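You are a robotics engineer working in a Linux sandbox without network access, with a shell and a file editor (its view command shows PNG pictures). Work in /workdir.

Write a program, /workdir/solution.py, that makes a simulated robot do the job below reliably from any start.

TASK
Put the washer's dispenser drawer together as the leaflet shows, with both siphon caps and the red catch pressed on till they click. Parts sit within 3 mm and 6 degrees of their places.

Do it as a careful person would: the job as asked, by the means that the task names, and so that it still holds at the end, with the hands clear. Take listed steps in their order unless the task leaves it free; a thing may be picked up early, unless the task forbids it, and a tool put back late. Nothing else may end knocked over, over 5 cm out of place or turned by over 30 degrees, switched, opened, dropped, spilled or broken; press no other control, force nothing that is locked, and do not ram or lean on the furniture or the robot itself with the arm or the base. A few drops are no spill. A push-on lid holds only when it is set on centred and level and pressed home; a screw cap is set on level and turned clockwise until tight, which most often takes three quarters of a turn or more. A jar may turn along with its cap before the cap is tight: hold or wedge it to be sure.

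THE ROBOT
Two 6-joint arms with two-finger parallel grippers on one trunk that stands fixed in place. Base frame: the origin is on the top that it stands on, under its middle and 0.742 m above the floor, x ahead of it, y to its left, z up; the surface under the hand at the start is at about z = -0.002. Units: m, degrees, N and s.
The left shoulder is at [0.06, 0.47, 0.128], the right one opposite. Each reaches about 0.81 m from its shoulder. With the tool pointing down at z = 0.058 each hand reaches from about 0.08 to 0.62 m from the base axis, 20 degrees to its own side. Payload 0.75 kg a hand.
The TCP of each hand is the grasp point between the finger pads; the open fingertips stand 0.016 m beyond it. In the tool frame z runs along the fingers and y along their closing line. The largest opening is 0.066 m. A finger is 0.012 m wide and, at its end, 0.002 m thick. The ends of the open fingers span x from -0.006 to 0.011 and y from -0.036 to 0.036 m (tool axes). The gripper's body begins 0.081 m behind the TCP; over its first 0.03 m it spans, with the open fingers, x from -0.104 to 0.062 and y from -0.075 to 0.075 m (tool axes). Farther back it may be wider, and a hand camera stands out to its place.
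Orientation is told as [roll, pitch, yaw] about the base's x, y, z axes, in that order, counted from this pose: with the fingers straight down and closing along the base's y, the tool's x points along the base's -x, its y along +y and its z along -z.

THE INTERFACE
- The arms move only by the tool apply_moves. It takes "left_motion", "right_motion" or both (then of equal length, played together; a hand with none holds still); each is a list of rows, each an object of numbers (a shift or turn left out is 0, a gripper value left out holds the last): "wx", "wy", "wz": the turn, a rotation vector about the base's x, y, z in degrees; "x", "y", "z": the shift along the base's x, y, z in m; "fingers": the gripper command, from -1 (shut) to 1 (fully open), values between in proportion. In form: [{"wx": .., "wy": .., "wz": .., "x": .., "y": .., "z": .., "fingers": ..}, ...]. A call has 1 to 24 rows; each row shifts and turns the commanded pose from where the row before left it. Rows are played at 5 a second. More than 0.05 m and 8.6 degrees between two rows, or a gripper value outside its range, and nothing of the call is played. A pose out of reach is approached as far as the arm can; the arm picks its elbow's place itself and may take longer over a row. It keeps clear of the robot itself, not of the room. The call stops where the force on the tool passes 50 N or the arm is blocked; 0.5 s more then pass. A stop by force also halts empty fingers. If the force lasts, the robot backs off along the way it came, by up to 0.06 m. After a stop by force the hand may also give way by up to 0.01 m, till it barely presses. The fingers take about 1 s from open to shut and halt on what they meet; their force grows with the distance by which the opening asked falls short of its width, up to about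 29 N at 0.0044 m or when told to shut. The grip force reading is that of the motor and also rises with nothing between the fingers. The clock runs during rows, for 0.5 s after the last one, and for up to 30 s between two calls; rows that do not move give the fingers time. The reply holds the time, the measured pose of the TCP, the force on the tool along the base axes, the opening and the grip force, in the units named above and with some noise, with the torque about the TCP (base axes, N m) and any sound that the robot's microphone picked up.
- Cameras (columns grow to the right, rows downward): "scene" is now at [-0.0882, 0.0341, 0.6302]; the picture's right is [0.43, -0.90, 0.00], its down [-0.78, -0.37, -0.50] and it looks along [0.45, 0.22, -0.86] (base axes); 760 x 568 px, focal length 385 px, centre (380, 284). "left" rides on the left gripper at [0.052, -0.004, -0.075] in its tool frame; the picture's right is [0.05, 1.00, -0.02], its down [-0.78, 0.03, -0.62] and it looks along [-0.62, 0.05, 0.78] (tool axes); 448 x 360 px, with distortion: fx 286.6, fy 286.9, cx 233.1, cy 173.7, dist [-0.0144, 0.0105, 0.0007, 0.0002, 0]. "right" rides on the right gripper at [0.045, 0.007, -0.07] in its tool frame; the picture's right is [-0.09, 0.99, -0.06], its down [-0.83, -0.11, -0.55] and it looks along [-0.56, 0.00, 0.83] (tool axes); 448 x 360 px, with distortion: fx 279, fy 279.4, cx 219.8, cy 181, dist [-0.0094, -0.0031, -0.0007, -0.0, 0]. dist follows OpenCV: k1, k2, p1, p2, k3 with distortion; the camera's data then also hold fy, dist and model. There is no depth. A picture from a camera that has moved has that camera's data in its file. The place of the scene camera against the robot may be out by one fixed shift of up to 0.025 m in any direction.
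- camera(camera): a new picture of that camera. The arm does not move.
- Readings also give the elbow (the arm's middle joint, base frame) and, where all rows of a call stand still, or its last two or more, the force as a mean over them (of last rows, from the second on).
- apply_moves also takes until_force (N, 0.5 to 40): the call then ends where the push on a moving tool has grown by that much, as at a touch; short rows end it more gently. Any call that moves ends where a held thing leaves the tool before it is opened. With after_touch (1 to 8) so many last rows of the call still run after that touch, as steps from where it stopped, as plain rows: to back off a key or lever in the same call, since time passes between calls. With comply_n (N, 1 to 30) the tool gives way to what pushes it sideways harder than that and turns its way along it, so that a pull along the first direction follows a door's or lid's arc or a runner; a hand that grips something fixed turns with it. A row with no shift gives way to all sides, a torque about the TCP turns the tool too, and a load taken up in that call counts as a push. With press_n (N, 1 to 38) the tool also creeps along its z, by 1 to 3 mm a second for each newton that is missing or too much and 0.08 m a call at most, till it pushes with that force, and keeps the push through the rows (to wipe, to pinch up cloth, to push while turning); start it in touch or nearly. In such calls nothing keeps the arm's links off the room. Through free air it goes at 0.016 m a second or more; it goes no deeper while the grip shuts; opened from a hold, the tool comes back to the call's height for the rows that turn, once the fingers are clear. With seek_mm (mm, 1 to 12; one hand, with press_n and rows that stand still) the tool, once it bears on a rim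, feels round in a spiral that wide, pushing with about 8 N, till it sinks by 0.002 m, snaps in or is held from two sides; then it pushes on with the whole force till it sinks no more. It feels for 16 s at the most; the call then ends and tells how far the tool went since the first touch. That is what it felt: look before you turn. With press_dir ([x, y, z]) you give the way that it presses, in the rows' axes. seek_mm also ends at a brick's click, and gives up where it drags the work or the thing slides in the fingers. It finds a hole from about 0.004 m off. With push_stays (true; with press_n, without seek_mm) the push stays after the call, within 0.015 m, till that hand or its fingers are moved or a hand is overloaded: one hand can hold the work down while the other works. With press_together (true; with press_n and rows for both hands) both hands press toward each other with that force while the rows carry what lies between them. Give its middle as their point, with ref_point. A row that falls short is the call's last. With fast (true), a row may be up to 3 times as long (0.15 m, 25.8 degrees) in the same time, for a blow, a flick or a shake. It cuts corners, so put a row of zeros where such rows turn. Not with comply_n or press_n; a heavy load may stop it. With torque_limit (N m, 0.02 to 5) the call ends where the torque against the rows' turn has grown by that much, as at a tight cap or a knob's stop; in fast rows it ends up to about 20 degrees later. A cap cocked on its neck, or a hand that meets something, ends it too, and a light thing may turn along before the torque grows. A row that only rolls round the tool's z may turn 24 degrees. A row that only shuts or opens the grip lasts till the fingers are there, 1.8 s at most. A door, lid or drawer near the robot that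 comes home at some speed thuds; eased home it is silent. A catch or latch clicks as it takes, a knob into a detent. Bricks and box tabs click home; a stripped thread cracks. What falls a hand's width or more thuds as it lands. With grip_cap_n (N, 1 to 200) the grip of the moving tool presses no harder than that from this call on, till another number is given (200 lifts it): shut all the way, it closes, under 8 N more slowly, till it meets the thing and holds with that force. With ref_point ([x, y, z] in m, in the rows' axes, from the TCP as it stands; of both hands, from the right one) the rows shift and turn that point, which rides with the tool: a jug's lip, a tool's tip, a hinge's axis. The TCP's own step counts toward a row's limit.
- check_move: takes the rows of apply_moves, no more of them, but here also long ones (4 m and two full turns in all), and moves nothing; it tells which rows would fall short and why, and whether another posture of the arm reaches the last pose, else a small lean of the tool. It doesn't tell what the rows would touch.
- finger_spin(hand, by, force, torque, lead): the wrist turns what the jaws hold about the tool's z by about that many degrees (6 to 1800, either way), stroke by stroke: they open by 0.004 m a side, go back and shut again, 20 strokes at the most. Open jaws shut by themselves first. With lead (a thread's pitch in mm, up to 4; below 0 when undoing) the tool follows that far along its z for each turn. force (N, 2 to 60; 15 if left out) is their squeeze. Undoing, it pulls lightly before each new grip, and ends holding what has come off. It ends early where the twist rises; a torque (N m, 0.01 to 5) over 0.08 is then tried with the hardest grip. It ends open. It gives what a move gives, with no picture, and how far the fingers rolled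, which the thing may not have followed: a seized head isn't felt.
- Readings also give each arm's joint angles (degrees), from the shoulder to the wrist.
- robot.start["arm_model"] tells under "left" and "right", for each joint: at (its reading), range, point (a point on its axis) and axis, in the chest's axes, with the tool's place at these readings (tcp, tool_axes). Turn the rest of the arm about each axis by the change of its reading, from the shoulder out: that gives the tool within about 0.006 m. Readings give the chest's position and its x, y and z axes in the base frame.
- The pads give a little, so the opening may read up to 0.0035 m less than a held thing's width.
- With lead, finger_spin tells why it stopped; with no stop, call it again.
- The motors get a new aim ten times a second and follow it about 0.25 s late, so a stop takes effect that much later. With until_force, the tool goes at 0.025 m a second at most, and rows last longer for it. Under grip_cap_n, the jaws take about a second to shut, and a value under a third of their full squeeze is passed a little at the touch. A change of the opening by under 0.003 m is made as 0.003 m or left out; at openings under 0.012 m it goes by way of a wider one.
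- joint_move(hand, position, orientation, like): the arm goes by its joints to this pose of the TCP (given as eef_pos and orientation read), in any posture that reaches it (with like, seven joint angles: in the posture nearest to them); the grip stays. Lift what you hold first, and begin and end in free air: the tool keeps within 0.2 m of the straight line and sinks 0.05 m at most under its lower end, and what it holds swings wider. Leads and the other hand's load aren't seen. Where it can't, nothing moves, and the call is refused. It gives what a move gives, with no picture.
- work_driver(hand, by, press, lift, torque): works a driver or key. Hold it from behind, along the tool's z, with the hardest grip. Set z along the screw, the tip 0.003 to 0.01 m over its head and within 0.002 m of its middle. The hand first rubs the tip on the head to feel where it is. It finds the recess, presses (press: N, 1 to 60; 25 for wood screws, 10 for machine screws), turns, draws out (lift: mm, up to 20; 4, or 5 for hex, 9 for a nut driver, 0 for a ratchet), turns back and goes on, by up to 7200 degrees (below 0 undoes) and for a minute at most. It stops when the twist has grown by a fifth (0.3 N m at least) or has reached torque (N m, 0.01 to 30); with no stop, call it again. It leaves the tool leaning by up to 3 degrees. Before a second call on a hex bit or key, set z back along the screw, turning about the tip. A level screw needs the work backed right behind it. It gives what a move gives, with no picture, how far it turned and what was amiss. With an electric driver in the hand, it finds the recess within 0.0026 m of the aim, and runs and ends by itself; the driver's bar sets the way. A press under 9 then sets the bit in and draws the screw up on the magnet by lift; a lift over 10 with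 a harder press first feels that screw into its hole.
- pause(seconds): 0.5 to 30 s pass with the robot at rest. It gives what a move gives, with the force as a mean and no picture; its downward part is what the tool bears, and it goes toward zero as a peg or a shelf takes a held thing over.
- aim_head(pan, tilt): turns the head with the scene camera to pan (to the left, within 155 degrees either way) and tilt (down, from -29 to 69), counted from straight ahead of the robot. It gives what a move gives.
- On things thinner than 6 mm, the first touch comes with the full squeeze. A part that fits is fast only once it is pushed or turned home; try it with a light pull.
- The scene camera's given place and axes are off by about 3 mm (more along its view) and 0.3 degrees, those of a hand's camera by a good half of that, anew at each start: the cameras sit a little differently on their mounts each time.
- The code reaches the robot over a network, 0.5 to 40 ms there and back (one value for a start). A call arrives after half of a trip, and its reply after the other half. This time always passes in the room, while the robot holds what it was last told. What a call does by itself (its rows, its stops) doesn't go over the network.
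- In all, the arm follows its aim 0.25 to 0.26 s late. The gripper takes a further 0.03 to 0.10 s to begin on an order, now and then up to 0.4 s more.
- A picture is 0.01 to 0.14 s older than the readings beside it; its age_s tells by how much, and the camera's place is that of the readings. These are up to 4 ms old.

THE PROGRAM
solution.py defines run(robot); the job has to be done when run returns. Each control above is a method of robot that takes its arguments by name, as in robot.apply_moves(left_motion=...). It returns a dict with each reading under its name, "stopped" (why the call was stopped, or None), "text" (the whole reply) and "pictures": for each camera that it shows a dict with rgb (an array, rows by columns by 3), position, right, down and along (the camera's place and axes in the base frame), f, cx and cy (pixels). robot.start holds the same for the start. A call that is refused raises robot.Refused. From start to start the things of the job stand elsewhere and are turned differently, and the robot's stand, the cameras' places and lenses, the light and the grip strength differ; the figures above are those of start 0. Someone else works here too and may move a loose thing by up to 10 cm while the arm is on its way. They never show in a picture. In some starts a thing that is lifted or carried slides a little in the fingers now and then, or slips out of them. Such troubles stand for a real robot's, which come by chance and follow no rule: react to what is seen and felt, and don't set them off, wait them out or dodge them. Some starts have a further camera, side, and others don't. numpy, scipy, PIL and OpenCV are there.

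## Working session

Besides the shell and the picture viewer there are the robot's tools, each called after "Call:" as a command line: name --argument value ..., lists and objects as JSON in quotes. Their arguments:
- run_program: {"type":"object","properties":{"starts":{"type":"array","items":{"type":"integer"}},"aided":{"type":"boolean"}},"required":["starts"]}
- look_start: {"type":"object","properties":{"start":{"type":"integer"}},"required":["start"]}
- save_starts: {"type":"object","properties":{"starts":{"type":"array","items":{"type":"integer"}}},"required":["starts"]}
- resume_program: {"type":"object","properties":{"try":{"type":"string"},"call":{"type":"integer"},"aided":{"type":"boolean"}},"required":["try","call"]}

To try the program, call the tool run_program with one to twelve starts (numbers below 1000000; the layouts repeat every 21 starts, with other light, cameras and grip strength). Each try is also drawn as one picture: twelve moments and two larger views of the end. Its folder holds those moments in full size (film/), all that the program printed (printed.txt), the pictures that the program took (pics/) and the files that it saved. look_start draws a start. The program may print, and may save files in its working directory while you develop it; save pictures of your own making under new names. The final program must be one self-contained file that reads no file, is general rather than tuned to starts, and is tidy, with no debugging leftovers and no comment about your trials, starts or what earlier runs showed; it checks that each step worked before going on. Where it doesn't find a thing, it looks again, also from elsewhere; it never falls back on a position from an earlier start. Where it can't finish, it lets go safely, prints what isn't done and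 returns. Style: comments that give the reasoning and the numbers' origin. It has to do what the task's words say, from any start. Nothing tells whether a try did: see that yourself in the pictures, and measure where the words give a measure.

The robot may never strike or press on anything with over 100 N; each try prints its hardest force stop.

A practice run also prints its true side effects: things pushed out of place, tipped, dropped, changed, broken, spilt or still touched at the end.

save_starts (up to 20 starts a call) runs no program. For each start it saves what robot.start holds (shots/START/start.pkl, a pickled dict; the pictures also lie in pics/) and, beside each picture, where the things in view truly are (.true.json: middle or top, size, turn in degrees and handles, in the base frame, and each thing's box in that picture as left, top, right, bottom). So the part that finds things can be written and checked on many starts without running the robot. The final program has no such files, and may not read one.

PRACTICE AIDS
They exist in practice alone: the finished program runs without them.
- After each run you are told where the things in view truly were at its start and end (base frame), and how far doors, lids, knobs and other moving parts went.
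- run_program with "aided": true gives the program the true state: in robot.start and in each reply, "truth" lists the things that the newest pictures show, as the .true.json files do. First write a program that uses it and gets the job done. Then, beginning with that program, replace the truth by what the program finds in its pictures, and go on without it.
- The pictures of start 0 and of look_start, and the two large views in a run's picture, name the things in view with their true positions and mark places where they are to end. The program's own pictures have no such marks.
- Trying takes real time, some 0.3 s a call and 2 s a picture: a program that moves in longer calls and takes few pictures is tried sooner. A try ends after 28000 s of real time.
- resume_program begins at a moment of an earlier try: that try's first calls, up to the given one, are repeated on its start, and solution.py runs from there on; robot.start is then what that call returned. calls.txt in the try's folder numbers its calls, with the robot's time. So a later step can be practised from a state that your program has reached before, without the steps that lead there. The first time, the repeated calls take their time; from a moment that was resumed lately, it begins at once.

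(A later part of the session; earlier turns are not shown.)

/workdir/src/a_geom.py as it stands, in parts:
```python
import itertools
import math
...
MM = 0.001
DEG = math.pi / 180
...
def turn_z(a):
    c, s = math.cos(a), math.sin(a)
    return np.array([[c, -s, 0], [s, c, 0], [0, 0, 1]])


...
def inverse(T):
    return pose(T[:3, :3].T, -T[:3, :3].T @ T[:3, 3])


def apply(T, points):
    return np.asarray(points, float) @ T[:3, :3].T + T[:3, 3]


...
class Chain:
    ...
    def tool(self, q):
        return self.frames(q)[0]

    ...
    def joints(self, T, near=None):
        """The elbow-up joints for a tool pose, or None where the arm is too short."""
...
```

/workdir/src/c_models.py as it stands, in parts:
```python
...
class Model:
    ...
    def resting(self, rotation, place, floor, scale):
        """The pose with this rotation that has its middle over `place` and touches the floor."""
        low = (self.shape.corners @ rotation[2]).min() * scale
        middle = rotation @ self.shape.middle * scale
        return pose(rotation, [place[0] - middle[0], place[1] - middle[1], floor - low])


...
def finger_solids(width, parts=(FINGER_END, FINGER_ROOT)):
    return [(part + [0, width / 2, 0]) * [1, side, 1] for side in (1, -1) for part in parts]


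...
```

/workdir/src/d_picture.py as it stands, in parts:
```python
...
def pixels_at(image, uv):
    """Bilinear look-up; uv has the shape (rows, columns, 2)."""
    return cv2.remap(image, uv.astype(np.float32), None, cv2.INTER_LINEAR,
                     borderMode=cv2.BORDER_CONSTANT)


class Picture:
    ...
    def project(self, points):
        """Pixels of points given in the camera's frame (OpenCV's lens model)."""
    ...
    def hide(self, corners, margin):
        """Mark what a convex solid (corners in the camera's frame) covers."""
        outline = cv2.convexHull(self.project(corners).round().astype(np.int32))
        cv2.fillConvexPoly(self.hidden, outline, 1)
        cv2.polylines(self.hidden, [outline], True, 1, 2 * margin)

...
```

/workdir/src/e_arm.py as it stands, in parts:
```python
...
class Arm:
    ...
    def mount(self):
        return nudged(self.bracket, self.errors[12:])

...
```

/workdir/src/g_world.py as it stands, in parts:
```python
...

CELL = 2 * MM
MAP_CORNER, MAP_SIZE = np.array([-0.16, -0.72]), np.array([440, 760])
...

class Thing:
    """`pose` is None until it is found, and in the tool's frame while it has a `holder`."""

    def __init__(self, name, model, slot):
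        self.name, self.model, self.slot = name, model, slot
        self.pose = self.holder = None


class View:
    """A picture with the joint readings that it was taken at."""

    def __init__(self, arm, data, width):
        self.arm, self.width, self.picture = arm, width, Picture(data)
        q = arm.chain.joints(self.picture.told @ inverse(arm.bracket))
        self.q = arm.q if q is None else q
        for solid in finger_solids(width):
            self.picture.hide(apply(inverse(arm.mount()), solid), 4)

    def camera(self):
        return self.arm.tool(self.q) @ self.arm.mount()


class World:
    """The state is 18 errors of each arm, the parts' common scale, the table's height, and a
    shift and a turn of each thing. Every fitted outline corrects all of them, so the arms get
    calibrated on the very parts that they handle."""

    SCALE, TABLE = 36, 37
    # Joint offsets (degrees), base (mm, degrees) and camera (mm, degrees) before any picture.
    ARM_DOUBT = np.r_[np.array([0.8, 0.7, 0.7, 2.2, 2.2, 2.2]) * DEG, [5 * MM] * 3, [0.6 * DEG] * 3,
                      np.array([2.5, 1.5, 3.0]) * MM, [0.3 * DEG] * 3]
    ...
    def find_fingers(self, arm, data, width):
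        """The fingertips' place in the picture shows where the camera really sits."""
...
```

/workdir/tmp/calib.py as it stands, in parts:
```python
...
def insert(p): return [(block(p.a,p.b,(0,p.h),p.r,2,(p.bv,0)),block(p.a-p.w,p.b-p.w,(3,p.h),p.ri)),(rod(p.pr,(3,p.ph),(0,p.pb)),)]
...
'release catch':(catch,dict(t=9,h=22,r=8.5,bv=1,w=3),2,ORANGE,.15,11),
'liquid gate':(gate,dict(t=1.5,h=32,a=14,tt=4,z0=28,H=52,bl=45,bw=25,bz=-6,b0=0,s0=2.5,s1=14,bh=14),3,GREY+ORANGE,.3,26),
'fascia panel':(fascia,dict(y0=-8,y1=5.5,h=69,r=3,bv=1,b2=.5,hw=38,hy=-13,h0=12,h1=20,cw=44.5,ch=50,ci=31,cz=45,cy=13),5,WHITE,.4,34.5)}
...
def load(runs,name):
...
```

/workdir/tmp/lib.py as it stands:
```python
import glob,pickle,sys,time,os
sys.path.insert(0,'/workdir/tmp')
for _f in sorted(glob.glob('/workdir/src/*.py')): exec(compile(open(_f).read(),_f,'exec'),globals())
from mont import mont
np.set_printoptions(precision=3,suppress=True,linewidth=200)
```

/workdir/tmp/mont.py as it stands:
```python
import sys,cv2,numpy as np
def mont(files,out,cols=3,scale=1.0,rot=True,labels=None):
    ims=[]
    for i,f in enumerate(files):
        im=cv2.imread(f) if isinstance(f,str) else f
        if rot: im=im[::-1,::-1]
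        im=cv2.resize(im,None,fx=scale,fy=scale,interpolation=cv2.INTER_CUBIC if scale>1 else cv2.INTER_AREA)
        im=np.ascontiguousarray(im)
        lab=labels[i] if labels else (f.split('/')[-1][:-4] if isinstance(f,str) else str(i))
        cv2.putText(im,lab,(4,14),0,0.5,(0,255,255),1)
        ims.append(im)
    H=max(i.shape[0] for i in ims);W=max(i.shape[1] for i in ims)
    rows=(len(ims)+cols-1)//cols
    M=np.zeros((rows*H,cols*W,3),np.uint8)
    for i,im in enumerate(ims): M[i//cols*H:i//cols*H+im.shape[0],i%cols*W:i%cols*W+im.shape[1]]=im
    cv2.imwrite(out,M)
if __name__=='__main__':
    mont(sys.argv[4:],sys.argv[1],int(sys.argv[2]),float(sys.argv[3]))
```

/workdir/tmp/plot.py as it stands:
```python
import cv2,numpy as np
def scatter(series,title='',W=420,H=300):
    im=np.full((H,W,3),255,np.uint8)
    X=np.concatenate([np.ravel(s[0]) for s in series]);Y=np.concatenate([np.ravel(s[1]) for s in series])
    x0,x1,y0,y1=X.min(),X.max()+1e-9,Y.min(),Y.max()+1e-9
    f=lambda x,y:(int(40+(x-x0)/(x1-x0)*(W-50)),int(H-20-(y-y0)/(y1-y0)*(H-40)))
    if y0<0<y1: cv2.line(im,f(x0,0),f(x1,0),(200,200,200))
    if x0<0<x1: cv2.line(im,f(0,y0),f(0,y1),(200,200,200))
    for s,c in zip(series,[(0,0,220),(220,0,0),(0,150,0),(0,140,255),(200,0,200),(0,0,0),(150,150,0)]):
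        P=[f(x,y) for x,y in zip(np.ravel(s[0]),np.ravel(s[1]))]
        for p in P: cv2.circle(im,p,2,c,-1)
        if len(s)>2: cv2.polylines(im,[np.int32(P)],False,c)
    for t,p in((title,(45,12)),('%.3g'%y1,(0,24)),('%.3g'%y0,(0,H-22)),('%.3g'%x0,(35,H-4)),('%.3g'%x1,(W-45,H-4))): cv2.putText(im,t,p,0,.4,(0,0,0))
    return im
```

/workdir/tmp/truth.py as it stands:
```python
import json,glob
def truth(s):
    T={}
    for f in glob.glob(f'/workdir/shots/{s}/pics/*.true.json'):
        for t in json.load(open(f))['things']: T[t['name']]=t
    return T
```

Call:
run_program --starts '[0,1,2,3,5,6,7,8,10,13,17,19]' --aided true

```text
start 0: the program ran to its end; ended at 48 s after 31 calls; force stops 0; side effects: none; picture: runs/009_start0/film.png
truly, at the start (base frame, m): dispenser drawer middle [0.152, 0.225, 0.026], turned 25.0 degrees; softener insert middle [0.35, 0.165, 0.021], turned -172.0 degrees; bleach insert middle [0.355, 0.329, 0.021], turned 147.0 degrees; liquid gate middle [0.249, -0.031, 0.031], turned 117.0 degrees; fascia panel middle [0.299, -0.131, 0.033], turned -179.0 degrees; softener siphon cap middle [0.297, 0.489, 0.009], turned -176.0 degrees; bleach siphon cap middle [0.208, 0.5, 0.009], turned 54.0 degrees; release catch middle [0.158, -0.06, 0.007], turned -137.0 degrees; descaler sachets box middle [0.55, 0.7, 0.06], turned 159.0 degrees; dispenser drawer leaflet middle [0.542, 0.132, 0.125], turned -95.0 degrees
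truly, at the end (base frame, m): dispenser drawer middle [0.152, 0.225, 0.026], turned 25.0 degrees; softener insert middle [0.35, 0.165, 0.021], turned -172.0 degrees; bleach insert middle [0.355, 0.329, 0.021], turned 147.0 degrees; liquid gate middle [0.249, -0.031, 0.031], turned 117.0 degrees; fascia panel middle [0.299, -0.131, 0.033], turned -179.0 degrees; softener siphon cap middle [0.297, 0.489, 0.009], turned -176.0 degrees; bleach siphon cap middle [0.208, 0.5, 0.009], turned 54.0 degrees; release catch middle [0.158, -0.06, 0.007], turned -137.0 degrees; descaler sachets box middle [0.55, 0.7, 0.06], turned 159.0 degrees

start 1: the program ran to its end; ended at 42 s after 30 calls; force stops 0; side effects: none; picture: runs/009_start1/film.png
truly, at the start (base frame, m): dispenser drawer middle [0.267, 0.098, 0.021], turned 64.0 degrees; softener insert middle [0.438, 0.11, 0.017], turned -50.0 degrees; bleach insert middle [0.372, 0.321, 0.017], turned 44.0 degrees; liquid gate middle [0.22, -0.083, 0.025], turned 77.0 degrees; fascia panel middle [0.212, -0.337, 0.027], turned 89.0 degrees; softener siphon cap middle [0.235, 0.269, 0.005], turned 105.0 degrees; bleach siphon cap middle [0.42, 0.218, 0.005], turned 77.0 degrees; release catch middle [0.357, -0.051, 0.004], turned 117.0 degrees; slotted block middle [0.22, -0.083, 0.005], turned -103.0 degrees; dispenser drawer leaflet middle [0.625, -0.009, 0.122], turned -83.0 degrees
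truly, at the end (base frame, m): dispenser drawer middle [0.267, 0.098, 0.021], turned 64.0 degrees; softener insert middle [0.438, 0.11, 0.017], turned -50.0 degrees; bleach insert middle [0.372, 0.321, 0.017], turned 44.0 degrees; liquid gate middle [0.22, -0.083, 0.025], turned 77.0 degrees; fascia panel middle [0.212, -0.337, 0.027], turned 89.0 degrees; softener siphon cap middle [0.235, 0.269, 0.005], turned 105.0 degrees; bleach siphon cap middle [0.42, 0.218, 0.005], turned 77.0 degrees; release catch middle [0.357, -0.051, 0.004], turned 117.0 degrees; descaler sachets box middle [0.607, 0.558, 0.079], turned -118.0 degrees

start 2: the program ran to its end; ended at 43 s after 30 calls; force stops 0; side effects: none; picture: runs/009_start2/film.png
truly, at the start (base frame, m): dispenser drawer middle [0.139, 0.144, 0.021], turned 164.0 degrees; softener insert middle [0.322, -0.007, 0.016], turned -166.0 degrees; bleach insert middle [0.188, 0.323, 0.016], turned 106.0 degrees; liquid gate middle [0.328, 0.369, 0.025], turned 29.0 degrees; fascia panel middle [0.208, -0.021, 0.028], turned -122.0 degrees; softener siphon cap middle [0.309, 0.204, 0.004], turned -117.0 degrees; bleach siphon cap middle [0.3, 0.12, 0.004], turned -23.0 degrees; release catch middle [0.333, 0.428, 0.002], turned 174.0 degrees; slotted block middle [0.329, 0.35, 0.003], turned -154.0 degrees; dispenser drawer leaflet middle [0.56, 0.205, 0.122], turned -85.0 degrees
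truly, at the end (base frame, m): dispenser drawer middle [0.139, 0.144, 0.021], turned 164.0 degrees; softener insert middle [0.322, -0.007, 0.016], turned -166.0 degrees; bleach insert middle [0.188, 0.323, 0.016], turned 106.0 degrees; liquid gate middle [0.328, 0.369, 0.025], turned 29.0 degrees; fascia panel middle [0.208, -0.021, 0.028], turned -122.0 degrees; softener siphon cap middle [0.309, 0.204, 0.004], turned -117.0 degrees; bleach siphon cap middle [0.3, 0.12, 0.004], turned -23.0 degrees; release catch middle [0.333, 0.428, 0.002], turned 174.0 degrees; slotted block middle [0.329, 0.35, 0.003], turned -154.0 degrees; descaler sachets box middle [0.504, 0.656, 0.077], turned -113.0 degrees; dispenser drawer leaflet middle [0.56, 0.205, 0.122], turned -85.0 degrees

start 3: the program ran to its end; ended at 43 s after 30 calls; force stops 0; side effects: none; picture: runs/009_start3/film.png
truly, at the start (base frame, m): dispenser drawer middle [0.077, 0.145, 0.017], turned -99.0 degrees; softener insert middle [0.322, 0.264, 0.012], turned -91.0 degrees; bleach insert middle [0.183, 0.345, 0.012], turned 169.0 degrees; liquid gate middle [0.203, -0.02, 0.021], turned 95.0 degrees; fascia panel middle [0.231, -0.209, 0.024], turned -87.0 degrees; softener siphon cap middle [0.009, 0.298, 0.0], turned 166.0 degrees; bleach siphon cap middle [0.302, 0.07, 0.0], turned -38.0 degrees; release catch middle [0.437, -0.056, -0.001], turned 42.0 degrees; dispenser drawer leaflet middle [0.504, 0.297, 0.124], turned -100.0 degrees
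truly, at the end (base frame, m): dispenser drawer middle [0.077, 0.145, 0.017], turned -99.0 degrees; softener insert middle [0.322, 0.264, 0.012], turned -91.0 degrees; bleach insert middle [0.183, 0.345, 0.012], turned 169.0 degrees; liquid gate middle [0.203, -0.02, 0.021], turned 95.0 degrees; fascia panel middle [0.231, -0.209, 0.024], turned -87.0 degrees; softener siphon cap middle [0.009, 0.298, 0.0], turned 166.0 degrees; bleach siphon cap middle [0.302, 0.07, 0.0], turned -38.0 degrees; release catch middle [0.437, -0.056, -0.001], turned 42.0 degrees; dispenser drawer leaflet middle [0.504, 0.297, 0.124], turned -100.0 degrees; descaler sachets box middle [0.562, 0.762, 0.076], turned -60.0 degrees

start 5: the program ran to its end; ended at 44 s after 30 calls; force stops 0; side effects: none; picture: runs/009_start5/film.png
truly, at the start (base frame, m): dispenser drawer middle [0.434, 0.186, 0.028], turned 174.0 degrees; softener insert middle [0.297, -0.082, 0.023], turned 175.0 degrees; bleach insert middle [0.279, 0.455, 0.023], turned 116.0 degrees; liquid gate middle [0.229, 0.203, 0.032], turned -85.0 degrees; fascia panel middle [0.152, -0.233, 0.035], turned -117.0 degrees; softener siphon cap middle [0.243, 0.037, 0.009], turned 74.0 degrees; bleach siphon cap middle [0.362, 0.375, 0.009], turned 160.0 degrees; release catch middle [0.422, -0.059, 0.008], turned 10.0 degrees; slotted block middle [0.229, 0.203, 0.009], turned 95.0 degrees
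truly, at the end (base frame, m): dispenser drawer middle [0.434, 0.186, 0.028], turned 174.0 degrees; softener insert middle [0.297, -0.082, 0.023], turned 175.0 degrees; bleach insert middle [0.279, 0.455, 0.023], turned 116.0 degrees; liquid gate middle [0.229, 0.203, 0.032], turned -85.0 degrees; fascia panel middle [0.152, -0.233, 0.035], turned -117.0 degrees; softener siphon cap middle [0.243, 0.037, 0.009], turned 74.0 degrees; bleach siphon cap middle [0.362, 0.375, 0.009], turned 160.0 degrees; release catch middle [0.422, -0.059, 0.008], turned 10.0 degrees; slotted block middle [0.229, 0.203, 0.009], turned 95.0 degrees

start 6: the program ran to its end; ended at 54 s after 32 calls; force stops 0; side effects: none; picture: runs/009_start6/film.png
truly, at the start (base frame, m): dispenser drawer middle [0.272, 0.07, 0.023], turned -131.0 degrees; softener insert middle [0.382, 0.267, 0.018], turned 141.0 degrees; bleach insert middle [0.351, -0.108, 0.018], turned -100.0 degrees; liquid gate middle [0.45, 0.134, 0.027], turned 133.0 degrees; fascia panel middle [0.201, -0.125, 0.029], turned -167.0 degrees; softener siphon cap middle [0.246, 0.26, 0.007], turned 41.0 degrees; bleach siphon cap middle [0.203, 0.339, 0.007], turned -142.0 degrees; release catch middle [0.392, -0.311, 0.005], turned -148.0 degrees; slotted block middle [0.45, 0.134, 0.006], turned -47.0 degrees; dispenser drawer leaflet middle [0.64, 0.075, 0.128], turned -92.0 degrees
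truly, at the end (base frame, m): dispenser drawer middle [0.272, 0.07, 0.023], turned -131.0 degrees; softener insert middle [0.382, 0.267, 0.018], turned 141.0 degrees; bleach insert middle [0.351, -0.108, 0.018], turned -100.0 degrees; liquid gate middle [0.45, 0.134, 0.027], turned 133.0 degrees; fascia panel middle [0.201, -0.125, 0.029], turned -167.0 degrees; softener siphon cap middle [0.246, 0.26, 0.007], turned 41.0 degrees; bleach siphon cap middle [0.203, 0.339, 0.007], turned -142.0 degrees; release catch middle [0.392, -0.311, 0.005], turned -148.0 degrees; descaler sachets box middle [0.639, 0.54, 0.061], turned 150.0 degrees; slotted block middle [0.45, 0.134, 0.006], turned -47.0 degrees

start 7: the program ran to its end; ended at 46 s after 30 calls; force stops 0; side effects: none; picture: runs/009_start7/film.png
truly, at the start (base frame, m): dispenser drawer middle [0.189, 0.167, 0.019], turned -100.0 degrees; softener insert middle [0.258, -0.004, 0.014], turned -61.0 degrees; bleach insert middle [0.245, 0.363, 0.014], turned 3.0 degrees; liquid gate middle [0.374, -0.067, 0.023], turned 82.0 degrees; fascia panel middle [0.388, 0.08, 0.026], turned -9.0 degrees; softener siphon cap middle [0.449, 0.368, 0.001], turned -3.0 degrees; bleach siphon cap middle [0.42, 0.24, 0.001], turned 124.0 degrees; release catch middle [0.116, 0.053, -0.001], turned 20.0 degrees; slotted block middle [0.374, -0.067, 0.0], turned -98.0 degrees; dispenser drawer leaflet middle [0.647, 0.118, 0.118], turned -88.0 degrees; descaler sachets box middle [0.611, 0.653, 0.073], turned -105.0 degrees
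truly, at the end (base frame, m): dispenser drawer middle [0.189, 0.167, 0.019], turned -100.0 degrees; softener insert middle [0.258, -0.004, 0.014], turned -61.0 degrees; bleach insert middle [0.245, 0.363, 0.014], turned 3.0 degrees; liquid gate middle [0.374, -0.067, 0.023], turned 82.0 degrees; fascia panel middle [0.388, 0.08, 0.026], turned -9.0 degrees; softener siphon cap middle [0.449, 0.368, 0.001], turned -3.0 degrees; bleach siphon cap middle [0.42, 0.24, 0.001], turned 124.0 degrees; release catch middle [0.116, 0.053, -0.001], turned 20.0 degrees; descaler sachets box middle [0.611, 0.653, 0.073], turned -105.0 degrees

start 8: the program crashed; ended at 19 s after 12 calls; force stops 0; side effects: none; picture: runs/009_start8/film.png
truly, at the start (base frame, m): dispenser drawer middle [0.447, 0.187, 0.028], turned 47.0 degrees; softener insert middle [0.26, 0.245, 0.023], turned -63.0 degrees; bleach insert middle [0.234, 0.541, 0.023], turned -10.0 degrees; liquid gate middle [0.401, -0.057, 0.032], turned -119.0 degrees; fascia panel middle [0.148, -0.122, 0.034], turned -173.0 degrees; softener siphon cap middle [0.348, 0.511, 0.01], turned -23.0 degrees; bleach siphon cap middle [0.27, 0.118, 0.01], turned 62.0 degrees; release catch middle [0.289, -0.097, 0.008], turned 29.0 degrees; slotted block middle [0.421, -0.055, 0.01], turned -119.0 degrees; dispenser drawer leaflet middle [0.679, 0.217, 0.128], turned -91.0 degrees
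truly, at the end (base frame, m): dispenser drawer middle [0.447, 0.187, 0.028], turned 47.0 degrees; softener insert middle [0.26, 0.245, 0.023], turned -63.0 degrees; bleach insert middle [0.234, 0.541, 0.023], turned -10.0 degrees; liquid gate middle [0.401, -0.057, 0.032], turned -119.0 degrees; fascia panel middle [0.148, -0.122, 0.034], turned -173.0 degrees; softener siphon cap middle [0.348, 0.511, 0.01], turned -23.0 degrees; bleach siphon cap middle [0.27, 0.118, 0.01], turned 62.0 degrees; release catch middle [0.289, -0.097, 0.008], turned 29.0 degrees; slotted block middle [0.421, -0.055, 0.01], turned -119.0 degrees; dispenser drawer leaflet middle [0.679, 0.217, 0.128], turned -91.0 degrees
Traceback (most recent call last):
  File "solution.py", line 1015, in run
    c=min(viewpoints(a,sp,np.array([x,y,0]),.38,(20,10,0,-10)),key=lambda v:v[0]);go(a,c[1])
                                                                                  ~~^^^^^^^^
  File "solution.py", line 1011, in go
    def go(a,q): a.follow(route(a,q,sp,hand_points(a,OPEN),.035))
                 ~~~~~~~~^^^^^^^^^^^^^^^^^^^^^^^^^^^^^^^^^^^^^^^^
  File "solution.py", line 694, in follow
    self._play(self._rows(aims + aims[-1:]))
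    ~~~~~~~~~~^^^^^^^^^^^^^^^^^^^^^^^^^^^^^^
  File "solution.py", line 676, in _play
    raise Trouble(reply["stopped"])
<run_path>.Trouble: stopped in row 9 (left hand): the arm was blocked (hand on the other arm); the commanded pose is now the measured one

start 10: the program ran to its end; ended at 47 s after 31 calls; force stops 0; side effects: none; picture: runs/009_start10/film.png
truly, at the start (base frame, m): dispenser drawer middle [0.399, 0.005, 0.022], turned 75.0 degrees; softener insert middle [0.169, 0.146, 0.016], turned 106.0 degrees; bleach insert middle [0.333, 0.28, 0.016], turned -144.0 degrees; liquid gate middle [0.266, -0.134, 0.026], turned 46.0 degrees; fascia panel middle [0.121, -0.081, 0.028], turned 77.0 degrees; softener siphon cap middle [0.341, -0.307, 0.003], turned -112.0 degrees; bleach siphon cap middle [0.449, 0.403, 0.003], turned 97.0 degrees; release catch middle [0.223, 0.032, 0.002], turned 40.0 degrees; slotted block middle [0.266, -0.134, 0.003], turned -134.0 degrees; descaler sachets box middle [0.644, 0.495, 0.074], turned -121.0 degrees; dispenser drawer leaflet middle [0.669, 0.068, 0.118], turned -88.0 degrees
truly, at the end (base frame, m): dispenser drawer middle [0.399, 0.005, 0.022], turned 75.0 degrees; softener insert middle [0.169, 0.146, 0.016], turned 106.0 degrees; bleach insert middle [0.333, 0.28, 0.016], turned -144.0 degrees; liquid gate middle [0.266, -0.134, 0.026], turned 46.0 degrees; fascia panel middle [0.121, -0.081, 0.028], turned 77.0 degrees; softener siphon cap middle [0.341, -0.307, 0.003], turned -112.0 degrees; bleach siphon cap middle [0.449, 0.403, 0.003], turned 97.0 degrees; release catch middle [0.223, 0.032, 0.002], turned 40.0 degrees; descaler sachets box middle [0.644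, 0.495, 0.074], turned -121.0 degrees; slotted block middle [0.266, -0.134, 0.003], turned -134.0 degrees

start 13: the program ran to its end; ended at 43 s after 30 calls; force stops 0; side effects: none; picture: runs/009_start13/film.png
truly, at the start (base frame, m): dispenser drawer middle [0.138, 0.118, 0.022], turned -164.0 degrees; softener insert middle [0.285, -0.009, 0.016], turned 173.0 degrees; bleach insert middle [0.262, 0.411, 0.016], turned -161.0 degrees; liquid gate middle [0.22, 0.314, 0.026], turned -28.0 degrees; fascia panel middle [0.372, -0.027, 0.028], turned 84.0 degrees; softener siphon cap middle [0.27, 0.143, 0.004], turned -70.0 degrees; bleach siphon cap middle [0.198, 0.424, 0.004], turned -88.0 degrees; slotted block middle [0.22, 0.314, 0.003], turned 152.0 degrees; dispenser drawer leaflet middle [0.52, 0.182, 0.118], turned -93.0 degrees
truly, at the end (base frame, m): dispenser drawer middle [0.138, 0.118, 0.022], turned -164.0 degrees; softener insert middle [0.285, -0.009, 0.016], turned 173.0 degrees; bleach insert middle [0.262, 0.411, 0.016], turned -161.0 degrees; liquid gate middle [0.22, 0.314, 0.026], turned -28.0 degrees; fascia panel middle [0.372, -0.027, 0.028], turned 84.0 degrees; softener siphon cap middle [0.27, 0.143, 0.004], turned -70.0 degrees; bleach siphon cap middle [0.198, 0.424, 0.004], turned -88.0 degrees; slotted block middle [0.22, 0.314, 0.003], turned 152.0 degrees; descaler sachets box middle [0.429, 0.726, 0.077], turned -91.0 degrees; dispenser drawer leaflet middle [0.52, 0.182, 0.118], turned -93.0 degrees

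start 17: the program ran to its end; ended at 45 s after 30 calls; force stops 0; side effects: none; picture: runs/009_start17/film.png
truly, at the start (base frame, m): dispenser drawer middle [0.265, 0.147, 0.028], turned 97.0 degrees; softener insert middle [0.339, -0.079, 0.023], turned 140.0 degrees; bleach insert middle [0.282, 0.313, 0.023], turned -133.0 degrees; liquid gate middle [0.04, 0.12, 0.032], turned 17.0 degrees; fascia panel middle [0.126, -0.293, 0.035], turned 120.0 degrees; softener siphon cap middle [0.095, 0.267, 0.009], turned 4.0 degrees; bleach siphon cap middle [0.009, 0.293, 0.009], turned -31.0 degrees; release catch middle [0.065, -0.07, 0.008], turned 139.0 degrees; dispenser drawer leaflet middle [0.507, 0.159, 0.136], turned -91.0 degrees; slotted block middle [0.04, 0.12, 0.009], turned -163.0 degrees; descaler sachets box middle [0.522, 0.572, 0.078], turned -133.0 degrees
truly, at the end (base frame, m): dispenser drawer middle [0.265, 0.147, 0.028], turned 97.0 degrees; softener insert middle [0.339, -0.079, 0.023], turned 140.0 degrees; bleach insert middle [0.282, 0.313, 0.023], turned -133.0 degrees; liquid gate middle [0.04, 0.12, 0.032], turned 17.0 degrees; fascia panel middle [0.126, -0.293, 0.035], turned 120.0 degrees; softener siphon cap middle [0.095, 0.267, 0.009], turned 4.0 degrees; bleach siphon cap middle [0.009, 0.293, 0.009], turned -31.0 degrees; release catch middle [0.065, -0.07, 0.008], turned 139.0 degrees; descaler sachets box middle [0.522, 0.572, 0.078], turned -133.0 degrees; dispenser drawer leaflet middle [0.507, 0.159, 0.136], turned -91.0 degrees

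start 19: the program ran to its end; ended at 43 s after 30 calls; force stops 0; side effects: none; picture: runs/009_start19/film.png
truly, at the start (base frame, m): dispenser drawer middle [0.202, -0.062, 0.021], turned 173.0 degrees; softener insert middle [0.198, 0.267, 0.016], turned -45.0 degrees; bleach insert middle [0.139, 0.158, 0.016], turned 139.0 degrees; liquid gate middle [0.369, -0.036, 0.024], turned -98.0 degrees; fascia panel middle [0.485, -0.02, 0.027], turned 70.0 degrees; softener siphon cap middle [0.39, 0.33, 0.004], turned -96.0 degrees; bleach siphon cap middle [0.307, 0.203, 0.004], turned 134.0 degrees; release catch middle [0.206, 0.078, 0.002], turned 174.0 degrees; slotted block middle [0.369, -0.036, 0.003], turned -99.0 degrees; dispenser drawer leaflet middle [0.66, -0.056, 0.13], turned -99.0 degrees
truly, at the end (base frame, m): dispenser drawer middle [0.202, -0.062, 0.021], turned 173.0 degrees; softener insert middle [0.198, 0.267, 0.016], turned -45.0 degrees; bleach insert middle [0.139, 0.158, 0.016], turned 139.0 degrees; liquid gate middle [0.369, -0.036, 0.024], turned -98.0 degrees; fascia panel middle [0.485, -0.02, 0.027], turned 70.0 degrees; softener siphon cap middle [0.39, 0.33, 0.004], turned -96.0 degrees; bleach siphon cap middle [0.307, 0.203, 0.004], turned 134.0 degrees; release catch middle [0.206, 0.078, 0.002], turned 174.0 degrees; descaler sachets box middle [0.686, 0.533, 0.069], turned -73.0 degrees
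```

```bash
cd /workdir && ls runs/009_start8/film; tail -3 runs/009_start8/calls.txt | cut -c1-300; rm -f tmp/a.png; python3 - <<'E'
import sys;sys.path.insert(0,'tmp')
from lib import *
d=pickle.load(open('shots/8/start.pkl','rb'));print([k for k in d]);
for s in range(40):
    d=pickle.load(open(f'shots/{s}/start.pkl','rb'));print(s,np.round(d['left_eef_pos'],2),np.round(d['right_eef_pos'],2),np.round(d['pictures']['scene']['position'],2) if abs(d['pictures']['scene']['position'][0])<.3 else '',end=' | ')
F=sorted(glob.glob('runs/009_start8/film/*'))
mont([F[0],F[-1]],'tmp/a.png',2,.8,False)
E
```

```text
00_0s.png
01_0s.png
02_6s.png
03_6s.png
04_6s.png
05_13s.png
06_13s.png
07_19s.png
08_19s.png
09_19s.png
10_19s.png
11_19s.png
10 16.5 s apply_moves
11 16.5 s camera
12 18.8 s apply_moves
['stopped', 'text', 't', 'left_eef_pos', 'left_orientation', 'left_force', 'left_wrist_torque', 'left_width', 'left_grasp_force', 'left_joint angles', 'left_elbow', 'right_eef_pos', 'right_orientation', 'right_force', 'right_wrist_torque', 'right_width', 'right_grasp_force', 'right_joint angles', 'right_elbow', 'chest position', 'chest axes', 'pictures', 'arm_model']
0 [0.37 0.47 0.25] [ 0.39 -0.47  0.2 ] [-0.09  0.03  0.63] | 1 [0.28 0.22 0.29] [ 0.34 -0.08  0.23]  | 2 [0.29 0.31 0.33] [ 0.4  -0.47  0.2 ] [-0.08  0.01  0.63] | 3 [0.3  0.39 0.27] [ 0.4  -0.47  0.2 ]  | 4 [0.35 0.41 0.27] [0.29 0.01 0.21] [-0.08 -0.01  0.63] | 5 [0.28 0.44 0.32] [ 0.4  -0.47  0.2 ]  | 6 [0.29 0.21 0.29] [ 0.28 -0.05  0.23]  | 7 [0.3  0.45 0.31] [0.29 0.01 0.21]  | 8 [0.33 0.38 0.27] [0.29 0.01 0.22]  | 9 [0.28 0.31 0.31] [ 0.4  -0.47  0.2 ] [-0.08  0.02  0.63] | 10 [0.34 0.37 0.26] [ 0.29 -0.    0.21] [-0.07 -0.    0.64] | 11 [0.3  0.33 0.27] [ 0.4  -0.47  0.27]  | 12 [0.27 0.31 0.32] [ 0.4  -0.47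  0.2 ]  | 13 [0.26 0.33 0.33] [ 0.39 -0.47  0.2 ]  | 14 [0.34 0.24 0.21] [ 0.34 -0.08  0.21]  | 15 [0.33 0.3  0.26] [ 0.29 -0.02  0.22]  | 16 [0.33 0.5  0.33] [ 0.4  -0.47  0.2 ]  | 17 [0.26 0.33 0.34] [0.29 0.   0.22]  | 18 [0.33 0.4  0.25] [0.29 0.   0.21]  | 19 [0.31 0.18 0.29] [ 0.34 -0.11  0.25] [-0.08  0.01  0.63] | 20 [0.45 0.37 0.21] [ 0.35 -0.04  0.21]  | 21 [0.33 0.39 0.27] [ 0.39 -0.47  0.2 ]  | 22 [0.36 0.33 0.24] [ 0.28 -0.05  0.21]  | 23 [0.32 0.41 0.3 ] [ 0.39 -0.47  0.2 ] [0.18 1.57 1.21] | 24 [0.29 0.3  0.34] [ 0.39 -0.47  0.2 ]  | 25 [0.41 0.43 0.28] [ 0.35 -0.02  0.21]  | 26 [0.37 0.47 0.29] [ 0.4  -0.47  0.2 ] [-0.08  0.01  0.64] | 27 [0.37 0.2  0.21] [ 0.34 -0.08  0.21] [-0.08  0.01  0.63] | 28 [0.32 0.4  0.3 ] [ 0.4  -0.47  0.2 ]  | 29 [0.33 0.4  0.32] [ 0.39 -0.47  0.2 ]  | 30 [0.37 0.37 0.24] [ 0.4  -0.47  0.2 ] [-0.08  0.03  0.64] | 31 [0.28 0.22 0.33] [ 0.29 -0.02  0.21] [-0.07 -0.    0.64] | 32 [0.33 0.47 0.24] [ 0.4  -0.47  0.24]  | 33 [0.36 0.4  0.26] [0.29 0.01 0.21]  | 34 [0.28 0.39 0.28] [ 0.39 -0.47  0.2 ] [-0.1   0.04  0.63] | 35 [0.36 0.21 0.21] [ 0.29 -0.04  0.24]  | 36 [0.32 0.34 0.27] [ 0.29 -0.02  0.22]  | 37 [0.31 0.4  0.26] [ 0.4  -0.47  0.2 ] [-0.1   0.01  0.62] | 38 [0.32 0.4  0.26] [ 0.39 -0.47  0.2 ]  | 39 [0.3  0.39 0.26] [ 0.4  -0.47  0.2 ]  | 
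```

View /workdir/tmp/a.png

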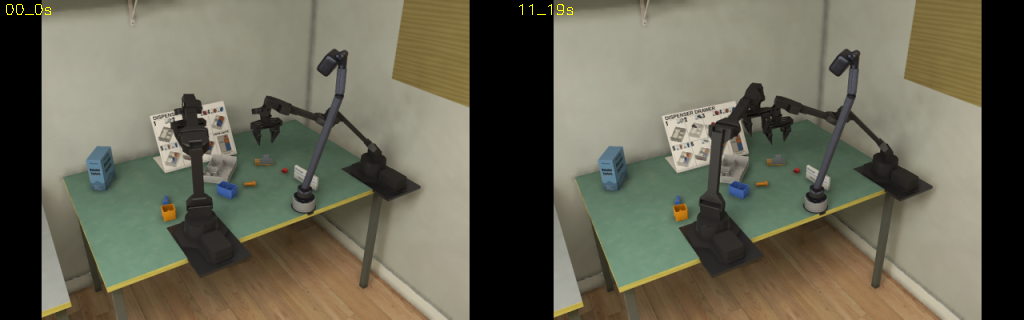

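```bash
cd /workdir && export OMP_NUM_THREADS=1 OPENBLAS_NUM_THREADS=1; rm -f tmp/a.png tmp/b.png; cat > tmp/col.py <<'E'
from fake import *
from plot import scatter
ims=[];S={k:[] for k in('catch','softener insert','table','bleach insert','block','drawer','gate')};V={k:[] for k in S}
for run in sorted(glob.glob('runs/009_start*/log.pkl')):
    L=pickle.load(open(run,'rb'))
    for i in (5,10): ims.append(L[i][3]['rgb'][:,:,::-1])
mont(ims,'tmp/a.png',6,.56,True)
# chroma histograms of whole runs
H=[]
for run in sorted(glob.glob('runs/009_start*/log.pkl')):
    L=pickle.load(open(run,'rb'));im=np.zeros((200,250,3))
    for h,c in(('left',2),('right',1)):
        P=np.vstack([cv2.GaussianBlur(l[3]['rgb'].astype('f4'),(0,0),1).reshape(-1,3) for l in L[1:] if l[1]==h]);P=np.log(P[P.max(1)>45]+8)
        im[...,c]=np.log1p(np.histogram2d(P[:,2]-P[:,1],P[:,0]-P[:,1],(200,250),[(-1.2,.8),(-1.2,1.3)])[0])*30
    im[120,:,0]=255;im[:,120,0]=255;H.append(im.clip(0,255).astype('u1'))
mont(H,'tmp/b.png',6,1,False)
E
python3 tmp/col.py
```

```text
(no output)
```

View /workdir/tmp/a.png

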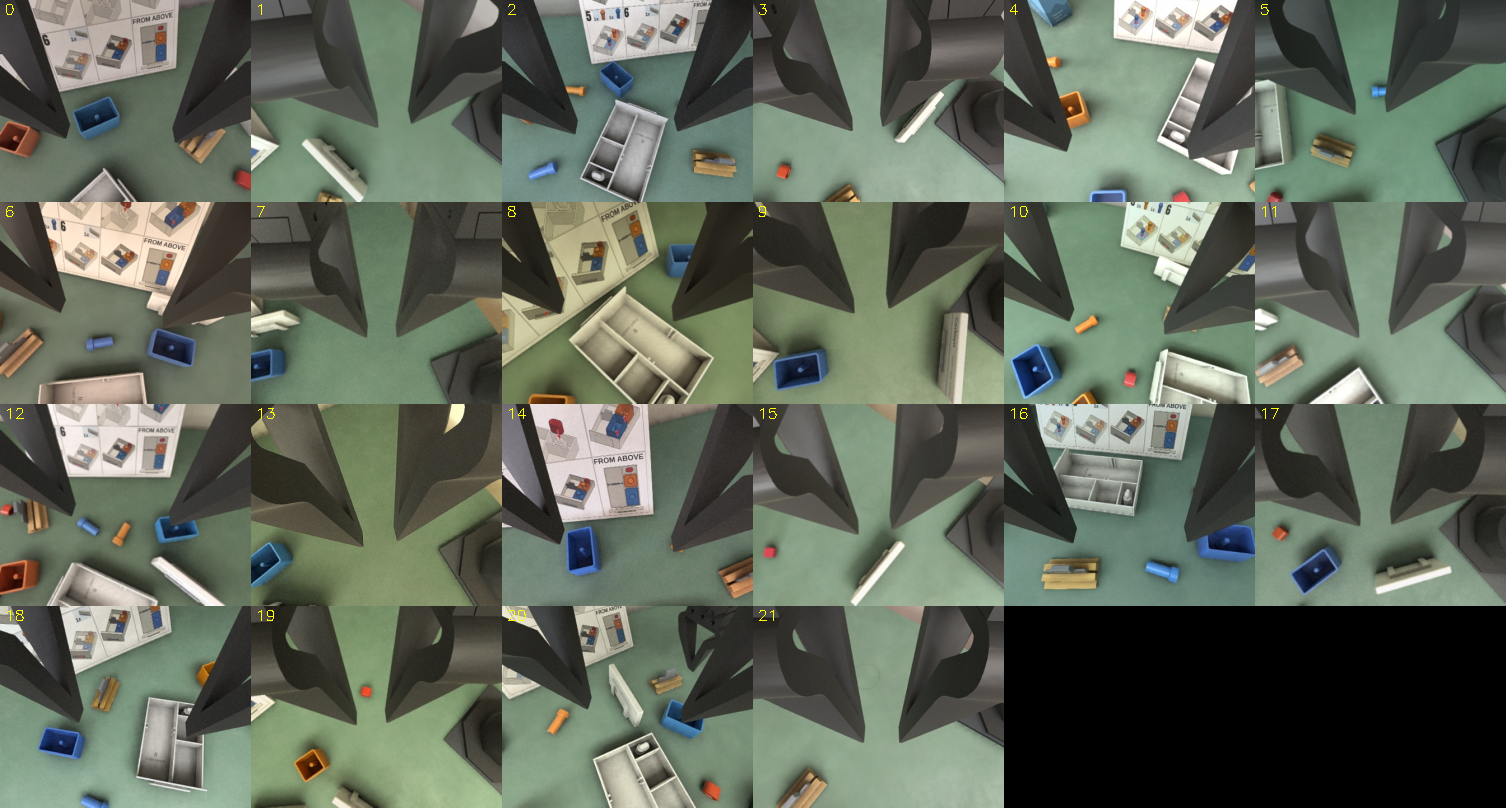

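View /workdir/tmp/b.png

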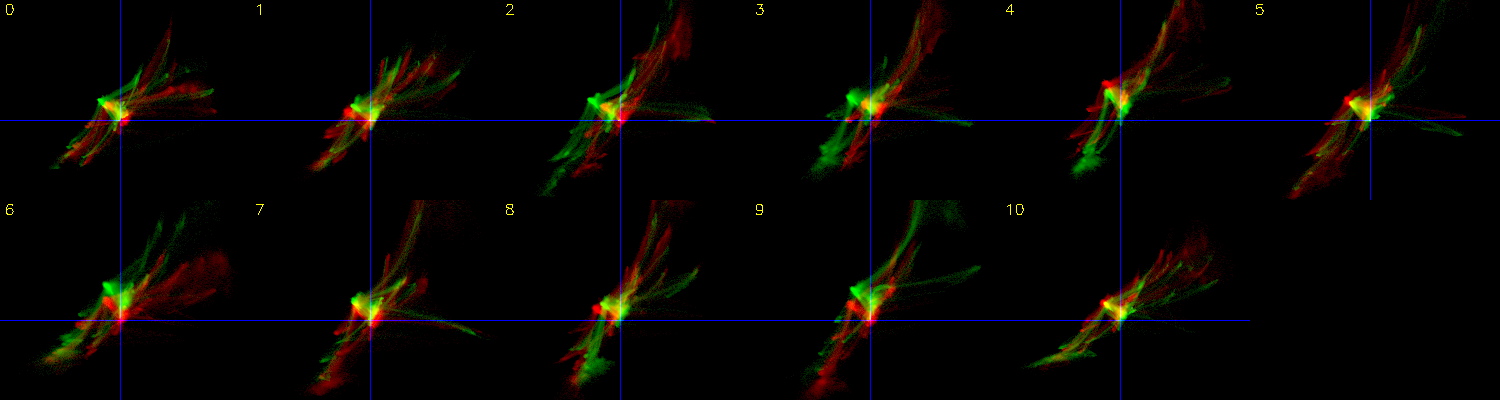

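```bash
cd /workdir && export OMP_NUM_THREADS=1 OPENBLAS_NUM_THREADS=1; python3 - <<'E'
p='/workdir/src/g_world.py';s=open(p).read()
a=s.index("CELL = 2 * MM");b=s.index("class Thing:");c=s.index("class View:");d=s.index("class World:")
s=s[:a]+s[b:c]+s[d:]
open(p,'w').write(s)
E
cat > src/f_view.py <<'E'


# ----------------------------------------------------------------------------------------
# Colours, and first guesses from them
# ----------------------------------------------------------------------------------------

CELL = 2 * MM
MAP_CORNER, MAP_SIZE = np.array([-0.16, -0.72]), np.array([440, 760])  # all that the hands reach
MAP_XY = np.stack(np.meshgrid(*map(np.arange, MAP_SIZE)), -1) * CELL + MAP_CORNER


def cells_of(points):
    return ((points[..., :2] - MAP_CORNER) / CELL).round().astype(np.int32)


def ramp(value, low, high):
    return np.clip((value - low) / (high - low), 0, 1)


class View:
    """A picture with the joint readings that it was taken at."""

    def __init__(self, arm, data, width):
        self.arm, self.picture = arm, Picture(data)
        q = arm.chain.joints(self.picture.told @ inverse(arm.bracket))
        self.q = arm.q if q is None else q
        for solid in finger_solids(width):
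            self.picture.hide(apply(inverse(arm.mount()), solid), 4)
        self.fits = {}

    def camera(self):
        return self.arm.tool(self.q) @ self.arm.mount()

    @functools.cached_property
    def colours(self):
        """How far each pixel is of each colour, from 0 to 1.

        Light and camera tint the whole picture, so hues are taken relative to the green
        table's: the commonest one, with a strong preference for the greener.
        """
        logs = np.log(cv2.GaussianBlur(self.picture.rgb.astype(np.float32), (0, 0), 1.0) + 8)
        hue = logs[..., ::2] - logs[..., 1:2]
        lit = (self.picture.hidden == 0) & (logs[..., 1] > 4)
        bins = np.linspace(-0.9, 0.3, 61)
        counts = np.histogram2d(*hue[lit][::5].T, (bins, bins))[0]
        votes = ndimage.gaussian_filter(counts, 1.0) * np.exp(-7 * np.add.outer(bins[1:], bins[1:]))
        votes *= np.abs(np.subtract.outer(bins[1:], bins[1:])) < 0.36
        mode = bins[list(np.unravel_index(votes.argmax(), votes.shape))] + 0.01
        table = lit & (np.abs(hue - mode).max(2) < 0.05)
        if not table.any():
            table = ~table
        red, blue = np.moveaxis(hue - np.median(hue[table], axis=0), 2, 0)
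        light = logs[..., 1] - np.median(logs[table, 1])
        result = {"blue": ramp(blue - 0.6 * red, 0.2, 0.4), "orange": ramp(red - 0.6 * blue, 0.35, 0.65),
                  "wood": ramp(red - 0.6 * blue, 0.2, 0.4)}
        plain = 1 - np.maximum(result["blue"], result["wood"])
        pale = red + 0.7 * blue
        result["white"] = plain * ramp(pale + 0.15 * light, 0.08, 0.2) * ramp(light, -0.6, -0.3)
        result["grey"] = plain * ramp(pale, 0.1, 0.22) * ramp(light, 0.55, 0.3)
        result["table"] = plain * ramp(pale + 0.15 * np.maximum(light, 0), 0.2, 0.1)
        return result

    def from_above(self, image, height):
        """An image of this view laid on the map, as if all that it shows were at that height."""
        coarse = MAP_XY[4::8, 4::8] - CELL / 2
        points = apply(inverse(self.camera()), np.dstack([coarse, np.full(coarse.shape[:2], height)]))
        uv = cv2.resize(self.picture.project(points).astype(np.float32), tuple(MAP_SIZE))
        return pixels_at(np.float32(image * (self.picture.hidden == 0)), uv)

    def covered(self, corners):
        mask = np.zeros_like(self.picture.hidden)
        uv = self.picture.project(apply(inverse(self.camera()), corners))
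        return cv2.fillConvexPoly(mask, cv2.convexHull(uv.round().astype(np.int32)), 1)

    def guesses(self, model, scale, floor, taken):
        """Resting poses whose silhouettes match a patch of the model's colour, best first."""
        eye, found = self.camera()[:3, 3], []
        size = np.linalg.norm(model.shape.high - model.shape.low) * scale
        half = int(0.8 * size / CELL) + 6
        for rest in model.rests:
            height = floor + np.ptp(model.shape.corners @ rest[2]) * scale / 2
            paint = self.from_above(self.colours[model.colour] * ~taken, height)
            signed = np.pad(2 * paint - self.from_above(~taken, height), half)
            _, _, boxes, middles = cv2.connectedComponentsWithStats(
                cv2.morphologyEx(np.uint8(paint > 0.5), cv2.MORPH_CLOSE, np.ones((5, 5))))
            for (x, y, wide, high, area), middle in zip(boxes[1:], middles[1:] * CELL + MAP_CORNER):
                if area * CELL ** 2 < 0.06 * size ** 2:
                    continue
                patch = signed[y:y + high + 2 * half, x:x + wide + 2 * half]
                for yaw in range(0, 360, 10 if size > 0.1 else 15):
                    rotation = turn_z(yaw * DEG) @ rest
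                    rays = apply(model.resting(rotation, middle, floor, scale), model.shape.corners * scale) - eye
                    shadow = (eye + rays * (height - eye[2]) / np.minimum(rays[:, 2:], -MM))[:, :2]
                    inner = np.zeros((2 * half + 1,) * 2, np.float32)
                    cv2.fillConvexPoly(inner, cv2.convexHull(np.int32((shadow - middle) / CELL + half + 0.5)), 1)
                    ring = cv2.dilate(inner, np.ones((9, 9))) - inner
                    match = cv2.matchTemplate(patch, inner / inner.sum() - ring / (ring.sum() + 1), cv2.TM_CCORR)
                    _, score, _, at = cv2.minMaxLoc(match / 2)
                    found.append((score, model.resting(rotation, MAP_XY[y + at[1], x + at[0]], floor, scale)))
        return sorted(found, key=lambda guess: -guess[0])
E
sed -i 's/^import itertools/import functools\nimport itertools/' src/a_geom.py
cat > tmp/cls.py <<'E'
from fake import *
from calib import draw
from types import SimpleNamespace as NS
ims=[];F=[]
for run in sorted(glob.glob('runs/009_start*/log.pkl')):
    L=pickle.load(open(run,'rb'));w=World(NS(start=L[0][1]));A={a.hand:a for a in w.arms};o=[]
    for i in (1,2,3,8,9,10):
        f=w.find_fingers(A[L[i][1]],L[i][3],L[i][2]);o.append('%.2f/%.0f'%(f.support,f.surprise))
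    print(run[14:-8],*o,*[(a.errors[12:]*np.repeat([1e3,1/DEG],3)).round(1) for a in w.arms])
    for i in (5,12,10)[:3 if len(ims)<6 else 2]:
        v=View(A[L[i][1]],L[i][3],L[i][2]);c=v.colours
        im=sum(c[k][...,None]*np.array(col) for k,col in dict(blue=(255,0,0),orange=(0,0,150),wood=(0,60,100),white=(255,255,255),table=(0,110,0)).items())
        im[v.picture.hidden>0]=v.picture.rgb[v.picture.hidden>0][:,::-1]*[1.3,1,1.3]
        ims.append(im.clip(0,255).astype('u1'))
mont(ims,'tmp/a.png',6,.56,True)
E
sed -i 's/^SP={/WHITE,BLUE,ORANGE,GREY="white","blue","orange","grey"\nSP={/; s/GREY+ORANGE/GREY/' tmp/calib.py; rm -f tmp/a.png; python3 tmp/cls.py
```

```text
0 0.75/1 0.88/0 0.90/0 0.66/2 0.87/0 0.89/0 [-0.8 -0.7  1.5 -0.   0.   0. ] [ 2.4  1.  -2.  -0.   0.   0. ]
1 0.92/0 0.91/0 0.90/1 0.86/1 0.81/0 0.80/1 [ 1.2 -0.   0.4 -0.1  0.  -0.1] [ 2.1  0.9 -1.2 -0.1  0.  -0. ]
10 0.71/0 0.85/0 0.88/0 0.92/1 0.92/0 0.88/0 [-0.4 -0.4 -0.2 -0.1 -0.  -0. ] [-1.5  1.1  1.1 -0.1 -0.   0. ]
13 0.90/1 0.89/0 0.89/0 0.91/1 0.91/0 0.89/0 [ 0.3 -1.3 -2.6 -0.   0.  -0. ] [ 0.6  1.  -2.  -0.   0.   0. ]
17 0.81/0 0.92/0 0.90/1 0.90/1 0.92/0 0.90/1 [ 0.  -0.7  0.1  0.   0.1 -0. ] [-0.9 -0.1  1.9  0.1  0.   0. ]
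19 0.91/0 0.90/0 0.89/0 0.83/1 0.91/0 0.90/0 [ 0.2 -0.2 -1.  -0.   0.  -0.1] [ 2.   0.5 -1.3 -0.   0.  -0. ]
2 0.90/3 0.87/0 0.88/0 0.58/5 0.84/71 0.87/8 [ 0.1 -0.7  4.7 -0.1  0.1 -0.1] [-2.1  1.2  4.  -0.1  0.1  0. ]
3 0.93/1 0.87/1 0.87/1 0.84/1 0.92/0 0.88/0 [ 1.4 -0.5 -1.8 -0.   0.  -0.1] [ 1.1 -0.6 -1.3  0.1  0.   0.1]
5 0.90/0 0.91/0 0.82/0 0.80/1 0.90/0 0.90/0 [ 0.4 -0.1  0.5 -0.1  0.  -0. ] [ 0.4  0.8 -1.8 -0.1  0.1  0. ]
6 0.77/2 0.91/0 0.91/0 0.93/1 0.92/0 0.91/0 [-1.7  1.6  0.1 -0.1  0.  -0.1] [ 1.3  1.1 -0.9 -0.   0.   0. ]
7 0.77/1 0.89/0 0.90/0 0.90/1 0.92/0 0.90/1 [ 0.5  0.8  0.5 -0.1  0.1 -0.1] [ 1.   1.3 -0.2 -0.   0.1  0. ]
```

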